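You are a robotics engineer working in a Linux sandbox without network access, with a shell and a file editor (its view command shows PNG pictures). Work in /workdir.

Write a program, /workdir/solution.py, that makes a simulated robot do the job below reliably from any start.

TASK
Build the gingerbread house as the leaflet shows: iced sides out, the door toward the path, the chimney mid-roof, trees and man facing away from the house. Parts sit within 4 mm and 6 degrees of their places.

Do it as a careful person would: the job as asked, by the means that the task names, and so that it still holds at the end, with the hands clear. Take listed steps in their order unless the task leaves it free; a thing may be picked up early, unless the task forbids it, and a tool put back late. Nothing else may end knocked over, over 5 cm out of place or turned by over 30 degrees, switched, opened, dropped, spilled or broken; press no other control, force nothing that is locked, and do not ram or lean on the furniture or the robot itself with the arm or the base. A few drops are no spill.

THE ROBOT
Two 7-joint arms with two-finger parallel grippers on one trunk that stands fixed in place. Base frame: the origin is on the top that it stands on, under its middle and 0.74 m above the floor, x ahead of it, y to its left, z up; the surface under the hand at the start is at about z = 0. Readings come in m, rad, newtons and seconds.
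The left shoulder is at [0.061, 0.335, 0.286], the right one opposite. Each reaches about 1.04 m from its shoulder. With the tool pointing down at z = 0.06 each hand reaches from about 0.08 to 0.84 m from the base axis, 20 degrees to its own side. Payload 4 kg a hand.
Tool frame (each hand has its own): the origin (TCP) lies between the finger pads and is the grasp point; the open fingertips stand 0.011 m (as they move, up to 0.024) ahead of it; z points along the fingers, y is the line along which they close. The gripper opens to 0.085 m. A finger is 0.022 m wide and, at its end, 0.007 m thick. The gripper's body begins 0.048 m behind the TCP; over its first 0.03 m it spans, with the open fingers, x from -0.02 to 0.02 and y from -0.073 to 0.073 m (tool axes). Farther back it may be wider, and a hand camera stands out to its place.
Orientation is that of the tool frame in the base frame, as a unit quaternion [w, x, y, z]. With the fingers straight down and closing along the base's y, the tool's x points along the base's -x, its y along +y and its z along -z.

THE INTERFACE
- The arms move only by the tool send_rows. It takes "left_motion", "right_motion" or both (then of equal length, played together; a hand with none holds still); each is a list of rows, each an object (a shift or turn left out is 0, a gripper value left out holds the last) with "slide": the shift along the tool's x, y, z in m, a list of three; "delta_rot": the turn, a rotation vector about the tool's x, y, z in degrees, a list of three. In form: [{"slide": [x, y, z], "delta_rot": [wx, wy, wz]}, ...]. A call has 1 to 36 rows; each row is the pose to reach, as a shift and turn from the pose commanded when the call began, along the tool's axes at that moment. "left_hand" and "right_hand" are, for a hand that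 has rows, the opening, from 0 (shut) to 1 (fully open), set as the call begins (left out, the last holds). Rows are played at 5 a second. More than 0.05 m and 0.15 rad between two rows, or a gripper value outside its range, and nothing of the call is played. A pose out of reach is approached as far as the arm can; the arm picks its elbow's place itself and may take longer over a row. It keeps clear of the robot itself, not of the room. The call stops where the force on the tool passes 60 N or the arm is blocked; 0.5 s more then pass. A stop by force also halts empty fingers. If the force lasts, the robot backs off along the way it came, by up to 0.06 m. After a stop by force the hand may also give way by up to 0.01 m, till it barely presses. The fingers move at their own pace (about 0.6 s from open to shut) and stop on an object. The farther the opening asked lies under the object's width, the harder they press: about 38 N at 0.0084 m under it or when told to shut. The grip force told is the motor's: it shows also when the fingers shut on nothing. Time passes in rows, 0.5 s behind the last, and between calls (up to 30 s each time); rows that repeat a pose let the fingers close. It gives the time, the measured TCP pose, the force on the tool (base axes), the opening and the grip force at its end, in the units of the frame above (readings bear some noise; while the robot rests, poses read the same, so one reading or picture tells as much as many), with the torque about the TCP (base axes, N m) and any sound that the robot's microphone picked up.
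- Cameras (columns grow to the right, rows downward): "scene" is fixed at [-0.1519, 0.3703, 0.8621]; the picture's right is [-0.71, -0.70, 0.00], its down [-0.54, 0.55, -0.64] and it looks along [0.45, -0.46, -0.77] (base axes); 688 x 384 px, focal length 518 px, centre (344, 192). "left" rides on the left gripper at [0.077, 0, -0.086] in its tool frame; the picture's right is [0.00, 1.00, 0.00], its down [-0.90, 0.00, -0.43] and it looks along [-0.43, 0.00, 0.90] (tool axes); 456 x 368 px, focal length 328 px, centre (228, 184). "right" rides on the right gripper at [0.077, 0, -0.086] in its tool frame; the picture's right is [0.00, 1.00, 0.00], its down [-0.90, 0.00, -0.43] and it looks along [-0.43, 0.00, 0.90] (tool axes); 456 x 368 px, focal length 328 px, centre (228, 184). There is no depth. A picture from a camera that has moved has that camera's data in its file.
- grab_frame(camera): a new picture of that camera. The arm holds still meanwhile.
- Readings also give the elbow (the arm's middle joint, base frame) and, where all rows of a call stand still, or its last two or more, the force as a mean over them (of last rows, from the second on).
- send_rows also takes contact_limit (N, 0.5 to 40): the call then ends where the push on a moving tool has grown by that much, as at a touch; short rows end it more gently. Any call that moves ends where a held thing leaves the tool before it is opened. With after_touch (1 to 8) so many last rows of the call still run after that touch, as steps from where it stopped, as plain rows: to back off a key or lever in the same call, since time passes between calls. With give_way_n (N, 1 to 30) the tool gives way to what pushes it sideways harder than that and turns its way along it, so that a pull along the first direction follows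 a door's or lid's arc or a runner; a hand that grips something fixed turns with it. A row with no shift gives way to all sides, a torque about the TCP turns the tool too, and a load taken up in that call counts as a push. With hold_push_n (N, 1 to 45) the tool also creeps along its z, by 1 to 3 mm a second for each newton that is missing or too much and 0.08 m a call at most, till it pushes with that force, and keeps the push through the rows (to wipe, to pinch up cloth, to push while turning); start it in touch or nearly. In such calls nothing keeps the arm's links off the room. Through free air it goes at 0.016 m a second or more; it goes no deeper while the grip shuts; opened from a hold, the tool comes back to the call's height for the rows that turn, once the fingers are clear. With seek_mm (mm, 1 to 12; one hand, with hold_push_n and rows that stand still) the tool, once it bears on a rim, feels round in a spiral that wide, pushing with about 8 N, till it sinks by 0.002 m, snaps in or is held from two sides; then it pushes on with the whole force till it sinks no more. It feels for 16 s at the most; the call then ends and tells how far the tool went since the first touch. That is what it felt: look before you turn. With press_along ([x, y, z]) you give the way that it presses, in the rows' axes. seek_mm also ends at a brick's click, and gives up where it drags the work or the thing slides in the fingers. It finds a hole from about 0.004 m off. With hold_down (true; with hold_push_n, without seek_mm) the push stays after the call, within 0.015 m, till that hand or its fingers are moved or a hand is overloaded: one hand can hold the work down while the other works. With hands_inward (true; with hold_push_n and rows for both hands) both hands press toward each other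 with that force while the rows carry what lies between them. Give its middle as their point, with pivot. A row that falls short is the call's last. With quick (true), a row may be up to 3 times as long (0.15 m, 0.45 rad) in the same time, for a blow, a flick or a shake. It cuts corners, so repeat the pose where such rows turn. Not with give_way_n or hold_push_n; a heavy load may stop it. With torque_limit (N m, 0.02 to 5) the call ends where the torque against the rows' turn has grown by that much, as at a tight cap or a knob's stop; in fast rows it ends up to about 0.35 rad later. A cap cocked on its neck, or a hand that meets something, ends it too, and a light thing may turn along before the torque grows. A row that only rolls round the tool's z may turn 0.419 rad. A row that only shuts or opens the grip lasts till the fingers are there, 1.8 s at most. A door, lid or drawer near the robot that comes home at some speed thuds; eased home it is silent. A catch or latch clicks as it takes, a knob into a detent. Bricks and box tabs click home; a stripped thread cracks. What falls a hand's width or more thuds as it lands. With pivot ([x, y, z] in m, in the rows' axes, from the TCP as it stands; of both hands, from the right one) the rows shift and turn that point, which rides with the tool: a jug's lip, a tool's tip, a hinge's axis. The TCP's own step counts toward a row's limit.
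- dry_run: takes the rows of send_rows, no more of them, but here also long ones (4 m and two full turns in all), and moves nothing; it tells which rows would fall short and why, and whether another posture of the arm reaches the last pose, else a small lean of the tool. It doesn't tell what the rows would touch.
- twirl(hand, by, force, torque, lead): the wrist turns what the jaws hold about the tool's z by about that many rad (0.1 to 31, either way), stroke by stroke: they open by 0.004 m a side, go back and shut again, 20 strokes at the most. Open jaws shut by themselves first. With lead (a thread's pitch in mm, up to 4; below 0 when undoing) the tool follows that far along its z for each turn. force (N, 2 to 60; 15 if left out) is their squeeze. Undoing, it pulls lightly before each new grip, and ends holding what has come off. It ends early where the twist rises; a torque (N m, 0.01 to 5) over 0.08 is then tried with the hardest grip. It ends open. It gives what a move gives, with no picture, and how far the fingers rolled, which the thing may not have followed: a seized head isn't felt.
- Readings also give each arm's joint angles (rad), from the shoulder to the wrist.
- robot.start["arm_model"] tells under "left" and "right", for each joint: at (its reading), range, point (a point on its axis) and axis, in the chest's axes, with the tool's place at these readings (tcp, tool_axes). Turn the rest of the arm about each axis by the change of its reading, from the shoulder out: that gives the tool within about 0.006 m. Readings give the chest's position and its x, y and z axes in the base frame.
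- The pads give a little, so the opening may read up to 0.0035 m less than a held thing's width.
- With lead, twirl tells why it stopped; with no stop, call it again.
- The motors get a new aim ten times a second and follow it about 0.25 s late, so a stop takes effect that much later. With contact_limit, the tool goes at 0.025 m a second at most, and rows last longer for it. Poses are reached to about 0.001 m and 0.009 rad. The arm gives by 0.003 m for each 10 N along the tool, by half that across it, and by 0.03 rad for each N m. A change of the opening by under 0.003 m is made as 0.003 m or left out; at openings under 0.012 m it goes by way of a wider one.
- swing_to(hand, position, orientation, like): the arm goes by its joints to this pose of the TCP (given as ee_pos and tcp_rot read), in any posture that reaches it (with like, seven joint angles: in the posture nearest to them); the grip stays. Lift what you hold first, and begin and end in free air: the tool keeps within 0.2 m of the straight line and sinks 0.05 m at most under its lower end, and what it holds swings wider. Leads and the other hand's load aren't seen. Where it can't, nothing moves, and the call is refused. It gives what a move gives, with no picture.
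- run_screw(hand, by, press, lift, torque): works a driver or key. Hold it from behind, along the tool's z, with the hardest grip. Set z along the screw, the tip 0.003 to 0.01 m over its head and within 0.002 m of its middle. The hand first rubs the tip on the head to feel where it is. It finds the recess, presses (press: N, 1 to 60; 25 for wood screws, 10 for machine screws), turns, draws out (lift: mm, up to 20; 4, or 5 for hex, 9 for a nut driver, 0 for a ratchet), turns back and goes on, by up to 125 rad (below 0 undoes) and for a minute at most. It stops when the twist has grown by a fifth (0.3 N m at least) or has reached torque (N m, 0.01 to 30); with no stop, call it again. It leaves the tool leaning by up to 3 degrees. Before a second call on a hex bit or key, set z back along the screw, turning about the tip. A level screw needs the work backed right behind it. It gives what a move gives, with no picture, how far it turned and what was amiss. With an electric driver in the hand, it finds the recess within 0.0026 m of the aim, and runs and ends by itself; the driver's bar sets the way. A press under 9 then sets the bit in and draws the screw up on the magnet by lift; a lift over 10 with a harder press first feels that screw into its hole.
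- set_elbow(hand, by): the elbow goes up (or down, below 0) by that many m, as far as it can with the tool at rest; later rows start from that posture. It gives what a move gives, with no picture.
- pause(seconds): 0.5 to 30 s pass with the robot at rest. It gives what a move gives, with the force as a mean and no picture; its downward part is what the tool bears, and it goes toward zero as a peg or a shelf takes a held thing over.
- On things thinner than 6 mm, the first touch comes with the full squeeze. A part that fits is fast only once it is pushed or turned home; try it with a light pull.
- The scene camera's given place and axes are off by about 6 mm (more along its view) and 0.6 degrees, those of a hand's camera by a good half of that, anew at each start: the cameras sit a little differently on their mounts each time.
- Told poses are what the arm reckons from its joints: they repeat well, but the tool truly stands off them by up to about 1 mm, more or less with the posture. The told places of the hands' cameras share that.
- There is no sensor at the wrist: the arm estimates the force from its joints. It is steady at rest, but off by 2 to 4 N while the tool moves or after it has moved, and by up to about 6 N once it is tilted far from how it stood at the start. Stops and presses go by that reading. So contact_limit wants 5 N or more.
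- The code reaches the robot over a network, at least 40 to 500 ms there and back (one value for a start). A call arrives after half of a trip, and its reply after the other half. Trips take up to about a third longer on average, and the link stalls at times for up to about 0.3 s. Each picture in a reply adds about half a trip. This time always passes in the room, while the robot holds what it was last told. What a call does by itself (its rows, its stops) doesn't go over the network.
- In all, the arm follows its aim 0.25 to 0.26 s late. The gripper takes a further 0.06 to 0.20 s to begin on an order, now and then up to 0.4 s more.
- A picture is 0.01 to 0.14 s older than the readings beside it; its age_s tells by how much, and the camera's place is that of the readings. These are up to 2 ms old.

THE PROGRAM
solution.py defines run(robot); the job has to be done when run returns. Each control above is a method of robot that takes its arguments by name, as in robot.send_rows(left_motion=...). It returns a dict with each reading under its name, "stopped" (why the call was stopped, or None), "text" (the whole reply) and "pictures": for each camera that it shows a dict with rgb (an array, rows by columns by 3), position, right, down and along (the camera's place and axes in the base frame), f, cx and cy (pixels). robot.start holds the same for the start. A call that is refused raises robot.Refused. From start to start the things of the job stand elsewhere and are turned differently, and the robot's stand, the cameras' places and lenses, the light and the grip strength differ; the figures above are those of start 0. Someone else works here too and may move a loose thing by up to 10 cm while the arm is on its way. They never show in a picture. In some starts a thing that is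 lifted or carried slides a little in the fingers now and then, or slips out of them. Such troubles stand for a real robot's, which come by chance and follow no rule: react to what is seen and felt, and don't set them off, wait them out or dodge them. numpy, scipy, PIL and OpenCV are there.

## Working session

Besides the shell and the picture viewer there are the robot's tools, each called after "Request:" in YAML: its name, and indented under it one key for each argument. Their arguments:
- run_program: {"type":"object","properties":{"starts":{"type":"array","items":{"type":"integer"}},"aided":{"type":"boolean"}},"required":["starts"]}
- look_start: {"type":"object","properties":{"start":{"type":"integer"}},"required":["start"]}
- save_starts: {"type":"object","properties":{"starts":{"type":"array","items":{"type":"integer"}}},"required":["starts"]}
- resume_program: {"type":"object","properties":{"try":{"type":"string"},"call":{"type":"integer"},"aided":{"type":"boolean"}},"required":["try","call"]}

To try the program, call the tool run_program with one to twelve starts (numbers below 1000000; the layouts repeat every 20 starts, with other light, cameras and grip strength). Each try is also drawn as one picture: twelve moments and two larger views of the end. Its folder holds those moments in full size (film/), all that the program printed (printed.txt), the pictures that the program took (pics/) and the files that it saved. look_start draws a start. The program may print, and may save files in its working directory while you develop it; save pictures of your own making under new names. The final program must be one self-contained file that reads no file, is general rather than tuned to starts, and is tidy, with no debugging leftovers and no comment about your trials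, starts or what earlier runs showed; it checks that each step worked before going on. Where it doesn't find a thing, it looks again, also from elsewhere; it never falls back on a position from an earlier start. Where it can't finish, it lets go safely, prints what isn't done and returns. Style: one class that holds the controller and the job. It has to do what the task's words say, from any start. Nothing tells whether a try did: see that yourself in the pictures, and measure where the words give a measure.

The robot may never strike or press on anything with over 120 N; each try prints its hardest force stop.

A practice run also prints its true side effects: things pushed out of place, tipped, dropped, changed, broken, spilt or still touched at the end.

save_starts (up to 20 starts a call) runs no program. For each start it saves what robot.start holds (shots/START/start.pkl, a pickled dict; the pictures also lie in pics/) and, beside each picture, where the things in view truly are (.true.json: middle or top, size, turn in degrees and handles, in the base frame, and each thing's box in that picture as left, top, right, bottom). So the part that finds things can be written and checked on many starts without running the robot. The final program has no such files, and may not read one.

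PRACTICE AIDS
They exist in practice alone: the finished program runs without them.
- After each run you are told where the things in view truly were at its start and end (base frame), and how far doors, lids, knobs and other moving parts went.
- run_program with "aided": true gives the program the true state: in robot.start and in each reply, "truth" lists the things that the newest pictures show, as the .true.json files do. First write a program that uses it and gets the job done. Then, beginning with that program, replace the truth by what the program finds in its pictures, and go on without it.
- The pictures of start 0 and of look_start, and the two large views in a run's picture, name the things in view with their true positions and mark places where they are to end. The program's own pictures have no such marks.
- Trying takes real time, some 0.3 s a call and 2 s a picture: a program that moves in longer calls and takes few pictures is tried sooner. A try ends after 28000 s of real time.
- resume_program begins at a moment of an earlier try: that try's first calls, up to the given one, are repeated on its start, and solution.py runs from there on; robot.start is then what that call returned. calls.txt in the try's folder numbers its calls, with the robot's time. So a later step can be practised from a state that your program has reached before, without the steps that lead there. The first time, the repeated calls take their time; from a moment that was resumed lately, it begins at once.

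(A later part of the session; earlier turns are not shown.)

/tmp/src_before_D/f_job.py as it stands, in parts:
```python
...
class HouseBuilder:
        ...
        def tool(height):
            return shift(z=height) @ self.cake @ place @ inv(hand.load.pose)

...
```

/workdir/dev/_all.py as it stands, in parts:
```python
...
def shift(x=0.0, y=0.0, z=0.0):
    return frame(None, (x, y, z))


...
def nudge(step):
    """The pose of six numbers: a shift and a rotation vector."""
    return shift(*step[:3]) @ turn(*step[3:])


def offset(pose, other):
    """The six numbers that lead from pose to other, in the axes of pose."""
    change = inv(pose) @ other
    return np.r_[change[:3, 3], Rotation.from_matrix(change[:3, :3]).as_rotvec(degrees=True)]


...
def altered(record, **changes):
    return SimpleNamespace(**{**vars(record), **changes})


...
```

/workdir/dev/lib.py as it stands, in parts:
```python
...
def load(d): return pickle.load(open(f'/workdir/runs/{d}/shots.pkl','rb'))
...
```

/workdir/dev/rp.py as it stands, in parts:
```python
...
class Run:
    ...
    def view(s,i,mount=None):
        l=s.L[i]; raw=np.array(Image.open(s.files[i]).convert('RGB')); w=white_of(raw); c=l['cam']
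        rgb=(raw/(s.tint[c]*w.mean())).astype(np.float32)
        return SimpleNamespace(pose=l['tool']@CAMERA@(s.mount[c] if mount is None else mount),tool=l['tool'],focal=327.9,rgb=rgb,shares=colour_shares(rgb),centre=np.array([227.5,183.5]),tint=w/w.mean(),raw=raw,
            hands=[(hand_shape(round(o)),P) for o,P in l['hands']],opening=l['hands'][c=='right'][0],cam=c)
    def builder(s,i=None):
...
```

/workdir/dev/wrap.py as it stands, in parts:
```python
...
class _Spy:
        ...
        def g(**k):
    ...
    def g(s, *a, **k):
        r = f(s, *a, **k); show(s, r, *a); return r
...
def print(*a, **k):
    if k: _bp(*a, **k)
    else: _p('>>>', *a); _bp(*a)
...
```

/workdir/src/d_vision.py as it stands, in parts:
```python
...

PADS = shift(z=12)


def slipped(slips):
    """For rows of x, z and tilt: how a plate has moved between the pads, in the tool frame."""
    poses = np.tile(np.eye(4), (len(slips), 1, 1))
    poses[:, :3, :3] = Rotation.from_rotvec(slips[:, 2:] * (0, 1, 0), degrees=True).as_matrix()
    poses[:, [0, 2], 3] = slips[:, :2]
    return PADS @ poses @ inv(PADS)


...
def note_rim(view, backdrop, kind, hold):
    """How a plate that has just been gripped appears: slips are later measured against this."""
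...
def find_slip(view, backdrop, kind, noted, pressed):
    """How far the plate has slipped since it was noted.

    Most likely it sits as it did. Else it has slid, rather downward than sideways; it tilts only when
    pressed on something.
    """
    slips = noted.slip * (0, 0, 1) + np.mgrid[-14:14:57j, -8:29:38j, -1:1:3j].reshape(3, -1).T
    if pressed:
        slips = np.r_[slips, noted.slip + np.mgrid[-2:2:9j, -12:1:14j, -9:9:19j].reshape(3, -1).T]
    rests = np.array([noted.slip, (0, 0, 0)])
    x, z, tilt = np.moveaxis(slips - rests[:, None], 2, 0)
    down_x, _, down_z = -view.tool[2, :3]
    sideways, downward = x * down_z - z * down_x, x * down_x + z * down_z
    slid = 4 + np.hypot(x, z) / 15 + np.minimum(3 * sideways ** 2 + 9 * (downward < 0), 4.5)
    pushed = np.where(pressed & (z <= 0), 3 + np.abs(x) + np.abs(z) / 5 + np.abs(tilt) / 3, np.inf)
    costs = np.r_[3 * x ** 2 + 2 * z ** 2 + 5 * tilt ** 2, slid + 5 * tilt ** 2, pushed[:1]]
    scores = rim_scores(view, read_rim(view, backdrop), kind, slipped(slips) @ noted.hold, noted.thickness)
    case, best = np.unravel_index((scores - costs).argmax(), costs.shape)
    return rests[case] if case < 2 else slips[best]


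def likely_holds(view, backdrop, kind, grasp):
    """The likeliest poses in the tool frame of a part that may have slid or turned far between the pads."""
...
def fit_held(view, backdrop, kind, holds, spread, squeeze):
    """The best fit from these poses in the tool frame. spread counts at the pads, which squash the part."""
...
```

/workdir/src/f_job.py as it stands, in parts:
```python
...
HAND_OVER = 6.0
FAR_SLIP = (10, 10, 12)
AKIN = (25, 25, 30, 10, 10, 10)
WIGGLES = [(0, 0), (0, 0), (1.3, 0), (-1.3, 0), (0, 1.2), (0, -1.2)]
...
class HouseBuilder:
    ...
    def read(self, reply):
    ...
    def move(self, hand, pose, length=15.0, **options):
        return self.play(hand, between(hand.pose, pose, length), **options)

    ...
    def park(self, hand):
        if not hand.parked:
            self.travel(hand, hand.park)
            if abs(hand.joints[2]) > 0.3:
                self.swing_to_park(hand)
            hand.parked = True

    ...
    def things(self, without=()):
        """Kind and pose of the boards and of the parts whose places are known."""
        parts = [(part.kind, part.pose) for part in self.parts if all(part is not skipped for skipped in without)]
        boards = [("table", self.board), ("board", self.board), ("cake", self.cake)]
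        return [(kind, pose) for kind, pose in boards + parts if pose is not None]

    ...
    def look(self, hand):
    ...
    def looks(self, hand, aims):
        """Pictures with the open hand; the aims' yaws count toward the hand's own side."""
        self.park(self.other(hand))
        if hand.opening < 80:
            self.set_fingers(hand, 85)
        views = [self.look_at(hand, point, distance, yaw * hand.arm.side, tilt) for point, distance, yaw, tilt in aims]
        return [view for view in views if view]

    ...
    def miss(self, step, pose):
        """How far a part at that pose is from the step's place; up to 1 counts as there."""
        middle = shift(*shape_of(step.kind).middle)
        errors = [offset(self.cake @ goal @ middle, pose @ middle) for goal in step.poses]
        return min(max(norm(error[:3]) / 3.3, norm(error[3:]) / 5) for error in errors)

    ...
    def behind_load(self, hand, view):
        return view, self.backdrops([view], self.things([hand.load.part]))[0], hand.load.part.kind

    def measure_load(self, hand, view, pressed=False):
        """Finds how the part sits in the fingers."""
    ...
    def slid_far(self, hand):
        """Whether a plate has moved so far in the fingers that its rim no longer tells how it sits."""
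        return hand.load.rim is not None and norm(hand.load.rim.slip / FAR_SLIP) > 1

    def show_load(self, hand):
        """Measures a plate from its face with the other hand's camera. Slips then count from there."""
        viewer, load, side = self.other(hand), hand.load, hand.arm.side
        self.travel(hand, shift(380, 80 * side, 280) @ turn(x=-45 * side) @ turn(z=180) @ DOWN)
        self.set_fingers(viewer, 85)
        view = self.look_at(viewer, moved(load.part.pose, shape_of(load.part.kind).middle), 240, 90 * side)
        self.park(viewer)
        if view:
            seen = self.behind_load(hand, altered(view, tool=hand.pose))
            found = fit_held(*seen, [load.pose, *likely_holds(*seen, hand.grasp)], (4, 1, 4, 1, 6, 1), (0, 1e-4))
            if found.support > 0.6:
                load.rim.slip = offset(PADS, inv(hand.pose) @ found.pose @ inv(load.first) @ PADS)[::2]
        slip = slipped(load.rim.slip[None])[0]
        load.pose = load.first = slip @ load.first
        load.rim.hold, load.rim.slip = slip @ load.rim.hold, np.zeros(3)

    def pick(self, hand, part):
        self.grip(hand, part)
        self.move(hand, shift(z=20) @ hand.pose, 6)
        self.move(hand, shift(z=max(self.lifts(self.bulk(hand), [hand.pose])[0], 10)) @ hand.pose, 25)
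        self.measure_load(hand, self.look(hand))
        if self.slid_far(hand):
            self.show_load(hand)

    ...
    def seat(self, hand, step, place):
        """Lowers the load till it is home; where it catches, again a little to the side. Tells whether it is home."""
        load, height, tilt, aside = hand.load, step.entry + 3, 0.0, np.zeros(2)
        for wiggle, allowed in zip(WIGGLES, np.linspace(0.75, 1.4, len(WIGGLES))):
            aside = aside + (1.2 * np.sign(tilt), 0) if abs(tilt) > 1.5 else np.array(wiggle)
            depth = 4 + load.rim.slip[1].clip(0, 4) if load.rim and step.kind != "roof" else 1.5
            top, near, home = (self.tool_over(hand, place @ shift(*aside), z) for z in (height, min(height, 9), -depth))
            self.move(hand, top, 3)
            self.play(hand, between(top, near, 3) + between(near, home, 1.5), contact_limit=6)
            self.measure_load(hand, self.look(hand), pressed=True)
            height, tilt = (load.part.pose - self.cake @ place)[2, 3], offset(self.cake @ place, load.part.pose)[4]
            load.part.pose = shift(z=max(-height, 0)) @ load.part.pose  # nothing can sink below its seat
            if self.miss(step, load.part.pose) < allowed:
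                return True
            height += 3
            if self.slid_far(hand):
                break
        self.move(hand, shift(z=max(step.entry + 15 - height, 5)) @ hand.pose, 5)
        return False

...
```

```bash
cd /workdir && cat > e20.py <<'E'
from dev.ed import *
cut(D,'''    Most likely it sits as it did.''','''    pushed = np.where(''','''    Most likely it sits as it did. Else it has slid, rather downward than sideways; it tilts only when
    it slides far or is pressed on something.
    """
    down_x, _, down_z = -view.tool[2, :3]
    plumb = np.array([(down_z, -down_x, 0), (down_x, down_z, 0), (0, 0, 1)])
    slips = np.r_[noted.slip * (0, 0, 1) + np.mgrid[-8:8:33j, -8:8:17j, -1:1:3j].reshape(3, -1).T,
                  np.mgrid[-2:2:9j, 9:31:12j, -16:16:17j].reshape(3, -1).T @ plumb]
    if pressed:
        slips = np.r_[slips, noted.slip + np.mgrid[-2:2:9j, -12:1:14j, -9:9:19j].reshape(3, -1).T]
    rests = np.array([noted.slip, (0, 0, 0)])
    x, z, tilt = np.moveaxis(slips - rests[:, None], 2, 0)
    sideways, downward = x * down_z - z * down_x, x * down_x + z * down_z
    slid = 4 + np.hypot(x, z) / 15 + np.minimum(3 * sideways ** 2 + 9 * (downward < 0), 4.5)
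    slid += np.minimum(5 * tilt ** 2, np.where(norm(slips[:, :2], axis=1) > FAR_SLIP[1], 4 + np.abs(tilt) / 5, np.inf))
''')
sub(D,'''5 * tilt ** 2, slid + 5 * tilt ** 2, pushed[:1]]''','''5 * tilt ** 2, slid, pushed[:1]]''')
sub(D,'''PADS = shift(z=12)
''','''PADS = shift(z=12)
FAR_SLIP = (8, 8, 12)
''')
sub(F,'''FAR_SLIP = (10, 10, 12)
''','')
cut(F,'''        self.park(viewer)
        if view:''','''    def pick(''','''        if view:
            seen = self.behind_load(hand, altered(view, tool=hand.pose))
            found = fit_held(*seen, [load.pose, *likely_holds(*seen, hand.grasp)], (4, 1, 4, 1, 6, 1), (0, 1e-4))
            if found.support > 0.6:
                load.rim.slip = offset(PADS, inv(hand.pose) @ found.pose @ inv(load.first) @ PADS)[::2]
        rim = note_rim(*self.behind_load(hand, self.look(hand)), slipped(load.rim.slip[None])[0] @ load.rim.hold)
        load.pose = load.first = rim.hold @ inv(load.rim.hold) @ load.first
        load.rim = rim
        self.park(viewer)

''')
cut(F,'''            load.part.pose = shift(z=max(-height, 0))''','''        self.move(hand, shift(z=max(step.entry + 15''','''            load.part.pose = shift(z=max(-height, 0)) @ load.part.pose  # nothing can sink below its seat
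            if self.slid_far(hand):
                break
            if self.miss(step, load.part.pose) < allowed:
                return True
            height += 3
''')
E
./py e20.py; awk 'length>120' src/*.py; sed -n '/def seat/,/def check/p' src/f_job.py
cat > t14.py <<'E'
from dev.rp import *
import re,sys
from multiprocessing import Pool
np.set_printoptions(precision=1,suppress=True,linewidth=200)
def cases(name):
    R=Run(name); out=[]; cur=None; log=open(R.d+'/log.txt').read()
    for i,l in enumerate(R.L):
        def setup():
            v=R.view(i); things=l['things']; j=min((j for j,(kk,P) in enumerate(things) if kk==l['load']),key=lambda j:norm(things[j][1][:3,3]-v.tool[:3,3]))
            b.things=lambda without=():things[:j]+things[j+1:]
            return v,things[j][1]
        if l['by']=='grip' and l['load']:
            b=R.builder(); v,P=setup(); g=SimpleNamespace(**l['grasp'])
            hold=nudge(offset(v.tool,P@g.pose)*(1,0,1,0,1,0))@inv(g.pose)
            cur=SimpleNamespace(name=l['cam'],grasp=g,squeeze=20,load=SimpleNamespace(part=SimpleNamespace(kind=l['load']),first=hold,pose=hold,source=P))
            cur.load.rim=note_rim(*b.behind_load(cur,v),hold); out.append([name,l['load'],[]])
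        elif cur and l['load']==cur.load.part.kind and l['cam']==cur.name and l['by'] in('pick','line_up','seat','hand_over'):
            v,P=setup(); cur.opening=v.opening
            try: b.measure_load(cur,v,l['by']=='seat')
            except Setback: cur=None; continue
            m=re.search(r'held L%d [a-z ]+ \[.*?\] \[(.*?)\] sup .*? w [\d.]+ ?(.*)'%i,log)
            out[-1][2].append((i,l['by'],cur.load.rim.slip.copy(),b.slid_far(cur),np.array(m.group(1).split(),float) if m else None,m and m.group(2)[:22]))
            if b.slid_far(cur): cur=None
        elif cur and l['cam']!=cur.name and not l['load']: cur=None
        elif not l['load']: cur=None
    return out
if __name__=='__main__':
    names=[f.split('/')[1] for f in sorted(glob.glob('runs/0*/looks.pkl')) if f.split('/')[1][:3] in('030','031','032','045','036','041')]
    with Pool(2) as p: res=[c for r in p.map(cases,names,1) for c in r]
    pickle.dump(res,open('dev/rimres2.pkl','wb'))
    print(len(res),sum(len(c[2]) for c in res))
    for name,kind,ls in res:
        if name[:3]=='045' or any(l[3] or (l[4] is not None and np.abs(l[2]-l[4]).max()>1.5) for l in ls):
            print(name,kind,' | '.join('L%d %s %s%s was %s %s'%(l[0],l[1][:4],l[2],' FAR'*int(l[3]),l[4],l[5]) for l in ls if l[3] or l is ls[-1] or (l[4] is not None and np.abs(l[2]-l[4]).max()>1.5)))
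E
time ./py t14.py
```

```text
    def seat(self, hand, step, place):
        """Lowers the load till it is home; where it catches, again a little to the side. Tells whether it is home."""
        load, height, tilt, aside = hand.load, step.entry + 3, 0.0, np.zeros(2)
        for wiggle, allowed in zip(WIGGLES, np.linspace(0.75, 1.4, len(WIGGLES))):
            aside = aside + (1.2 * np.sign(tilt), 0) if abs(tilt) > 1.5 else np.array(wiggle)
            depth = 4 + load.rim.slip[1].clip(0, 4) if load.rim and step.kind != "roof" else 1.5
            top, near, home = (self.tool_over(hand, place @ shift(*aside), z) for z in (height, min(height, 9), -depth))
            self.move(hand, top, 3)
            self.play(hand, between(top, near, 3) + between(near, home, 1.5), contact_limit=6)
            self.measure_load(hand, self.look(hand), pressed=True)
            height, tilt = (load.part.pose - self.cake @ place)[2, 3], offset(self.cake @ place, load.part.pose)[4]
            load.part.pose = shift(z=max(-height, 0)) @ load.part.pose  # nothing can sink below its seat
            if self.slid_far(hand):
                break
            if self.miss(step, load.part.pose) < allowed:
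                return True
            height += 3
        self.move(hand, shift(z=max(step.entry + 15 - height, 5)) @ hand.pose, 5)
        return False

    def set_in(self, hand, step):
        """Lines the load up over its place, lowers it till it is seated and lets go."""
        for _ in range(3):
            place = self.place_for(hand, step)
            self.travel(hand, self.tool_over(hand, place, step.entry + 40))
            if self.line_up(hand, step, place) and self.seat(hand, step, place):
                return self.withdraw(hand)
            if hand.load.rim:
                self.show_load(hand)
        raise Setback(f"the {step.kind} does not go into its place")

    def check(self, hand, part, step):
315 1160
030_start211 wall L16 line [-1.5  6.   0. ] was [0. 0. 0.]  | L18 seat [0. 0. 0.] was [0. 0. 0.] 
030_start211 window gable L42 seat [0. 0. 0.] was [-0.5  5.   0. ]  | L43 seat [0. 0. 0.] was [-0.5  5.   0. ]  | L44 seat [-0.5  3.   0. ] was [-0.5  5.   0. ]  | L45 seat [-0.5  3.  -2. ] was [-0.5  5.  -3. ]  | L46 seat [-0.5  3.  -2. ] was [-0.5  5.  -3. ]  | L47 seat [-0.5  3.  -2. ] was [-0.5  5.  -3. ]  | L48 line [-0.5  3.  -2. ] was [-0.5  5.  -3. ]  | L49 line [-0.5  3.  -2. ] was [-0.5  5.  -3. ]  | L50 seat [ 0.  3. -6.] was [-0.5  5.  -3. ]  | L51 seat [ 0.  3. -6.] was [-0.5  5.  -3. ]  | L52 seat [ 0.  3. -6.] was [-0.5  5.  -3. ]  | L53 seat [ 0.  3. -6.] was [-0.5  5.  -3. ]  | L54 seat [ 0.  3. -6.] was [-0.5  5.  -3. ]  | L55 seat [ 0.  3. -6.] was [-0.5  5.  -3. ] 
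030_start211 window gable L73 seat [0. 0. 0.] was [ 0. -1.  3.] 
030_start212 door gable L31 pick [0. 0. 0.] was [ 9. -8.  0.]  | L35 seat [0. 0. 0.] was [0. 0. 0.] 
030_start212 tree L86 seat [2. 3. 0.] was [ 1.5  3.  -4. ]  | L87 seat [2. 3. 0.] was [ 1.5  3.  -4. ] 
030_start212 man L105 seat [ 2. -2. -3.] was [0. 0. 0.] 
030_start215 door gable L32 line [0. 0. 0.] was [-2. 10.  0.]  | L33 line [-6.  5.  0.] was [-2. 10.  0.]  | L34 seat [-6.  5.  0.] was [-2. 10.  0.]  | L35 seat [-6.  5. -6.] FAR was [-2. 10.  0.] 
030_start216 door gable L35 seat [0. 0. 0.] was [-0.5  4.   0. ]  | L36 seat [0. 0. 0.] was [0. 0. 0.] 
030_start217 wall L15 pick [ 3.4 14.6  0. ] FAR was [ 4.5 15.   0. ] 
030_start217 tree L82 line [0. 0. 0.] was [1. 4. 0.]  | L84 seat [1. 4. 0.] was [1. 4. 0.] 
030_start218 wall L24 line [-0.5  7.   0. ] was [-0.5 10.   0. ]  | L25 line [-0.5  7.   0. ] was [-0.5 10.   0. ]  | L26 seat [-0.5  7.   0. ] was [ 0.  6. -2.] 
031_start211 wall L16 line [0. 0. 0.] was [-1.5  5.   0. ] ERR [-1.6  0.6 -6. ] y | L17 line [0. 0. 0.] was [-1.5  5.   0. ] ERR [-0.8  0.4 -5.3] y | L18 seat [0. 0. 0.] was [-1.5  2.   0. ] ERR [-0.3  0.1 -3.1] y
031_start211 door gable L32 line [0. 0. 0.] was [0. 4. 0.] ERR [-0.8 -0.6 -3.7] y | L34 seat [0. 0. 0.] was [0. 0. 0.] ERR [-0.5 -0.4 -0.2] y
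032_start220 wall L26 seat [0. 0. 0.] was [ 0. -3. -1.] 
032_start220 window gable L39 pick [-0.1 19.   0. ] FAR was [ 0. 18.  0.] 
032_start221 wall L18 seat [ 0. -2.  0.] was [0. 0. 0.] 
032_start221 tree L94 seat [0. 0. 0.] was [-0.5  0.   5. ]  | L95 seat [ 0. -3.  7.] was [-1. -1. 11.]  | L96 seat [ 0. -5. 13.] FAR was [-0.5 -4.  13. ] 
032_start222 man L89 seat [ 0.5 -2.   3. ] was [ 0.5 -2.   1. ] 
032_start224 wall L15 pick [-0.5 15.   0. ] FAR was [-0.5 14.   0. ] 
032_start226 wall L16 line [-1.  3.  0.] was [0. 0. 0.]  | L17 line [-1.  3.  0.] was [0. 0. 0.]  | L18 seat [-1.5  2.   2. ] was [0. 0. 4.]  | L19 seat [-1.5  0.   2. ] was [0. 0. 4.] 
032_start226 man L101 seat [0. 0. 0.] was [ 0. -1.  2.] 
032_start228 wall L15 pick [0. 2. 0.] was [0. 0. 0.]  | L18 seat [0. 0. 0.] was [0. 0. 0.] 
032_start228 tree L68 pick [0. 0. 0.] was [ 5. 19.  0.]  | L69 line [ 5.  20.4  0. ] FAR was [ 5. 19.  0.] 
032_start228 man L88 seat [0. 0. 0.] was [ 0. -2.  2.] 
036_start120 wall L44 line [ 0.4 15.   0. ] FAR was [ 0.5 14.   0. ] ERR [-1.5  1.2 -9.3] y
036_start120 tree L152 hand [2. 8. 0.] FAR was [ 0.5 10.   0. ] ERR [-0.5  6.5 -0.4] y
036_start120 tree L185 pick [-3.2 20.8  0. ] FAR was [-2.5 20.   0. ] ERR [0.5 1.  0.8] yaw 
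036_start122 wall L26 seat [ 2. -2. -4.] was [0. 0. 0.] ERR [-0.5  1.  -4.1] y
036_start122 window gable L60 seat [ 0. -2.  0.] was [0. 0. 0.] ERR [-0.7  0.5 -1.6] y
036_start122 man L166 seat [0. 0. 0.] was [ 0. -1.  2.] ERR [-1.2  0.8 -1. ] y
036_start127 window gable L46 pick [0. 0. 0.] was [0. 3. 0.] ERR [1.3 0.5 1. ] yaw  | L47 line [ 0.  5. -1.] was [0. 3. 0.] ERR [ 2.  -0.7  0.8] y | L48 line [ 0.  5. -1.] was [0. 3. 0.] ERR [1.6 0.  0.6] yaw  | L49 seat [ 0.  5. -1.] was [0. 3. 0.] ERR [ 1.1 -0.6  0.3] y
036_start127 door gable L72 seat [0. 0. 0.] was [-1. -3.  1.] ERR [ 0.5 -0.4  2.1] y | L73 seat [0. 0. 0.] was [-1. -3.  1.] ERR [0.9 0.4 2.2] yaw 
036_start131 wall L16 line [-1.5  5.   0. ] was [0. 0. 0.] ERR [ 1.1  0.9 -0.5] y | L17 line [-1.5  5.   0. ] was [0. 0. 0.] ERR [ 1.4  1.1 -0.3] y | L18 seat [0. 0. 0.] was [0. 0. 0.] ERR [ 1.2  0.8 -1.4] y
036_start131 tree L120 seat [0. 0. 0.] was [ 0. -1.  5.] ERR [ 1.4 -1.6  0.3] y | L121 seat [ 0. -2.  8.] was [ 0. -2.  9.] ERR [ 1.4 -1.4  0.4] y
036_start131 man L129 seat [0. 0. 0.] was [ 0. -1. -5.] ERR [1.4 1.7 0.6] yaw  | L130 seat [ 2. -2. -9.] was [ 0. -1. -5.] ERR [1.5 0.2 0.5] yaw 
036_start132 man L112 seat [ 0. -5. -9.] was [ 0. -3. -5.] ERR [ 0.6 -0.3  0.6] y | L113 seat [ 0. -5. -9.] was [ 0. -3. -5.] ERR [ 0.5 -0.4 -1.1] y
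036_start135 wall L18 seat [0. 0. 0.] was [-2.5  4.   0. ] ERR [ 2.   1.  -5.2] y
036_start138 man L110 seat [0. 0. 0.] was [0. 0. 2.] ERR [ 0.   2.2 -0.1] y
041_start141 wall L47 line [  1.5   9.  -14. ] FAR was [0. 0. 0.] ERR [-0.4 -0.2 -0.8] y
041_start141 wall L98 seat [-2.  0.  4.] was [0. 0. 0.] ERR [-2.6 -0.9 -3.2] y | L99 seat [-2.  0.  4.] was [0. 0. 0.] ERR [-3.2 -1.2 -4. ] y | L100 seat [-4.5 -3.   3. ] was [-4. -2.  1.] ERR [-1.3 -1.  -1.7] y | L101 seat [-6.5 -3.  12. ] FAR was [-6. -4. 10.] ERR [-3.7 -1.1 -6.1] y
041_start145 tree L118 pick [ 0.4 17.   0. ] FAR was [ 0. 18.  0.] ERR [ 0.7 -1.9 -0.6] y
041_start146 wall L17 line [-1.5  5.   0. ] was [0. 0. 0.] ERR [ 0.7  0.2 -0.4] y | L18 seat [-1.5  5.   0. ] was [0. 0. 0.] ERR [ 0.7  0.1 -1.2] y
041_start149 man L164 seat [0. 0. 0.] was [0. 0. 4.] ERR [ 1.5  0.5 -0.3] y | L165 seat [-0.5 -1.   5. ] was [-0.5 -1.   5. ] ERR [1.5 0.7 0.3] yaw 
041_start150 tree L79 seat [0. 0. 0.] was [0. 0. 3.] ERR [ 1.  -0.8 -0.7] y
041_start150 man L114 seat [-0.5 -3.  -4. ] was [0. 0. 0.] ERR [ 1.2 -1.7 -2.1] y
045_start160 wall L16 line [-2. 13. 10.] FAR was [ 0. 13.  0.] ERR [ 1.4  0.2 -1.3] y
045_start160 wall L25 pick [ 0. 23.  4.] FAR was [0. 0. 0.] ERR [-0.2  1.1 24. ] y
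045_start160 door gable L36 line [ 0.1 17.   6. ] FAR was [ 0. 15.  0.] ERR [-0.7  2.3  3.1] y
045_start160 window gable L45 pick [-5.1 30.6  0. ] FAR was [-5. 29.  0.] ERR [-0.6  1.4 -1.8] y
045_start160 tree L90 line [ 7.1 26.  -6. ] FAR was [ 6. 22.  0.] ERR [-0.5 -0.8  4.1] y
045_start160 tree L99 pick [ 0. 19.  0.] FAR was [ 0. 18.  0.] ERR [-0.9 -0.1 -0.7] y
045_start160 man L108 pick [-0.5 15.   0. ] FAR was [ 0. 14.  0.] ERR [-0.8  0.7 -2.5] y
045_start165 wall L15 pick [-5.4 18.2  0. ] FAR was [-5. 18.  0.] ERR [-1.6 -0.6 -0.1] y
045_start165 wall L24 pick [-0.1 15.   0. ] FAR was [ 0. 15.  0.] ERR [-0.9 -0.2  1.2] y
045_start165 door gable L33 pick [ 0.6 13.   0. ] FAR was [ 0. 15.  0.] ERR [-1.7 -0.9 -0.2] y
045_start165 window gable L42 pick [-1.2 10.9 -8. ] FAR was [-1.  9.  0.] ERR [-1.7 -3.2  2.4] y
045_start165 tree L73 pick [ 5.4 20.3  0. ] FAR was [ 5. 20.  0.] ERR [-0.2 -1.4  0.1] y
045_start165 tree L83 line [-0.5 13.   8. ] FAR was [0. 0. 0.] ERR [-2.  1. 11.] yaw 
045_start165 tree L105 pick [-4.4  7.9  8. ] FAR was [-4.5  7.   0. ] ERR [-2.  -0.9  1.8] y
045_start165 tree L121 pick [ 5.5 11.8  0. ] FAR was [ 5.5 11.   0. ] ERR [-2.  -0.2  0.8] y
045_start165 tree L137 pick [-4.  6.  0.] was [-2.5  4.   0. ] ERR [ 0.2 -0.5  5.3] y
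045_start167 wall L15 pick [-2.2 10.8 -2. ] FAR was [-0.5 11.   0. ] ERR [1.  0.5 0.4] yaw 
045_start167 wall L25 pick [ 1.1 15.1 12. ] FAR was [-2. 26.  0.] ERR [ 1.4 -5.2 -6.6] y
045_start167 door gable L34 pick [ 0.5 23.1  6. ] FAR was [ 3. 27.  0.] ERR [ 2.1 -1.2 -3.4] y
045_start167 window gable L43 pick [ 0.4 15.1  8. ] FAR was [ 2.5 18.   0. ] ERR [ 2.2  0.6 -2.6] y
045_start167 tree L77 line [  5.9  24.3 -10. ] FAR was [ 4.5 20.   0. ] ERR [ 2.6 -0.2  3.4] y
045_start167 tree L88 pick [0. 0. 0.] was [ 0.5 15.   0. ] ERR [ 1.  -0.6 -0.4] y
045_start167 man L97 pick [ 5.4 14.   0. ] FAR was [ 6. 14.  0.] ERR [ 0.8 -1.4  2. ] y
045_start171 wall L15 pick [-4.4 16.4  0. ] FAR was [-4.5 17.   0. ] ERR [0.8 0.5 2.8] yaw 
045_start171 wall L26 pick [-0. 23.  0.] FAR was [ 0.5 24.   0. ] ERR [0.8 1.1 2.3] yaw 
045_start171 door gable L35 pick [-0.4 23.   0. ] FAR was [ 0. 23.  0.] ERR [ 0.8  0.5 -1.5] y
045_start171 window gable L48 pick [-0.5 25.   0. ] FAR was [-0.5 24.   0. ] ERR [ 1.4 -1.2 -0.6] y
045_start171 tree L78 pick [0. 0. 0.] was [10.5 27.   0. ] ERR [0.2 4.7 7.2] yaw 
045_start171 tree L87 pick [ 2.2  8.7 12. ] FAR was [1.5 6.  0. ] ERR [ 0.3 -0.6  5. ] y
045_start171 man L101 line [ 0. 15.  0.] FAR was [0. 0. 0.] ERR [ 0.7 -1.1 11.4] y
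real	5m10.695s
user	9m57.698s
sys	0m9.613s
```

```bash
cd /workdir; ls; cat build.sh; wc -l src/*.py; diff -r src src_bak_043 | head -400
```

```text
__pycache__
build.sh
dev
e1.py
e10.py
e11.py
e12.py
e13.py
e14.py
e15.py
e16.py
e17.py
e18.py
e19.py
e2.py
e20.py
e3.py
e4.py
e5.py
e6.py
e7.py
e8.py
e9.py
lg
pics
py
runs
shots
solution.py
src
src_bak_037
src_bak_043
start0
t1.py
t10.py
t11.py
t12.py
t13.py
t14.py
t2.py
t3.py
t4.py
t5.py
t6.py
t7.py
t8.py
t9.py
view
#!/bin/sh
# build.sh [dev [extra]]
cd /workdir
python - "$@" <<'P'
import glob,sys
s='\n\n'.join(open(f).read().rstrip('\n')+'\n' for f in sorted(glob.glob('src/*.py')))
if len(sys.argv)>1: s+=open('dev/wrap.py').read()+''.join(open(f).read() for f in sys.argv[2:])
open('solution.py','w').write(s)
P
python -m py_compile solution.py
   90 src/a_geometry.py
  201 src/b_shapes.py
   90 src/c_render.py
  377 src/d_vision.py
  149 src/e_arms.py
  899 src/f_job.py
 1806 total
diff -r src/d_vision.py src_bak_043/d_vision.py
264d263
< FAR_SLIP = (8, 8, 12)
339c338
<     it slides far or is pressed on something.
---
>     pressed on something.
341,344c340
<     down_x, _, down_z = -view.tool[2, :3]
<     plumb = np.array([(down_z, -down_x, 0), (down_x, down_z, 0), (0, 0, 1)])
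<     slips = np.r_[noted.slip * (0, 0, 1) + np.mgrid[-8:8:33j, -8:8:17j, -1:1:3j].reshape(3, -1).T,
<                   np.mgrid[-2:2:9j, 9:31:12j, -16:16:17j].reshape(3, -1).T @ plumb]
---
>     slips = noted.slip * (0, 0, 1) + np.mgrid[-14:14:57j, -8:29:38j, -1:1:3j].reshape(3, -1).T
348a345
>     down_x, _, down_z = -view.tool[2, :3]
351d347
<     slid += np.minimum(5 * tilt ** 2, np.where(norm(slips[:, :2], axis=1) > FAR_SLIP[1], 4 + np.abs(tilt) / 5, np.inf))
353c349
<     costs = np.r_[3 * x ** 2 + 2 * z ** 2 + 5 * tilt ** 2, slid, pushed[:1]]
---
>     costs = np.r_[3 * x ** 2 + 2 * z ** 2 + 5 * tilt ** 2, slid + 5 * tilt ** 2, pushed[:1]]
362,363c358
<              product(range(-12, 13, 4), range(-4, 37 if grasp.hold == "face" else 17, 4),
<                      [0] if grasp.hold == "body" else range(-40, 41, 5), [0]))
---
>              product(range(-12, 13, 4), range(-4, 17, 4), range(-40, 41, 5) if grasp.hold == "edge" else [0], [0]))
diff -r src/f_job.py src_bak_043/f_job.py
514,515c514,515
<         """A push after which a part that cannot be gripped now can be; failing that, the longest there is, or None."""
<         pose, push = part.pose, None
---
>         """A push after which a part that cannot be gripped now can be."""
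>         pose = part.pose
520,523c520,523
<                 push, part.pose = altered(self.best_way(step, part), hand=hand, grasp=fist, aside=shifts[-1]), pose
<                 if np.isfinite(push.cost):
<                     break
<         return push
---
>                 way, part.pose = self.best_way(step, part), pose
>                 if np.isfinite(way.cost):
>                     return altered(way, hand=hand, grasp=fist, aside=shifts[-1])
>         return None
700,719d699
<     def slid_far(self, hand):
<         """Whether a plate has moved so far in the fingers that its rim no longer tells how it sits."""
<         return hand.load.rim is not None and norm(hand.load.rim.slip / FAR_SLIP) > 1
< 
<     def show_load(self, hand):
<         """Measures a plate from its face with the other hand's camera. Slips then count from there."""
<         viewer, load, side = self.other(hand), hand.load, hand.arm.side
<         self.travel(hand, shift(380, 80 * side, 280) @ turn(x=-45 * side) @ turn(z=180) @ DOWN)
<         self.set_fingers(viewer, 85)
<         view = self.look_at(viewer, moved(load.part.pose, shape_of(load.part.kind).middle), 240, 90 * side)
<         if view:
<             seen = self.behind_load(hand, altered(view, tool=hand.pose))
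<             found = fit_held(*seen, [load.pose, *likely_holds(*seen, hand.grasp)], (4, 1, 4, 1, 6, 1), (0, 1e-4))
<             if found.support > 0.6:
<                 load.rim.slip = offset(PADS, inv(hand.pose) @ found.pose @ inv(load.first) @ PADS)[::2]
<         rim = note_rim(*self.behind_load(hand, self.look(hand)), slipped(load.rim.slip[None])[0] @ load.rim.hold)
<         load.pose = load.first = rim.hold @ inv(load.rim.hold) @ load.first
<         load.rim = rim
<         self.park(viewer)
< 
725,726d704
<         if self.slid_far(hand):
<             self.show_load(hand)
754c732
<         """Brings the load close over its place, measuring both on the way down. Tells whether it stayed put."""
---
>         """Brings the load close over its place, measuring both anew on the way down."""
761,762d738
<                 if self.slid_far(hand):
<                     return False
768d743
<         return True
782,783d756
<             if self.slid_far(hand):
<                 break
792,795c765,769
<         for _ in range(3):
<             place = self.place_for(hand, step)
<             self.travel(hand, self.tool_over(hand, place, step.entry + 40))
<             if self.line_up(hand, step, place) and self.seat(hand, step, place):
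---
>         place = self.place_for(hand, step)
>         self.travel(hand, self.tool_over(hand, place, step.entry + 40))
>         for _ in range(2):
>             self.line_up(hand, step, place)
>             if self.seat(hand, step, place):
797,798d770
<             if hand.load.rim:
<                 self.show_load(hand)
```

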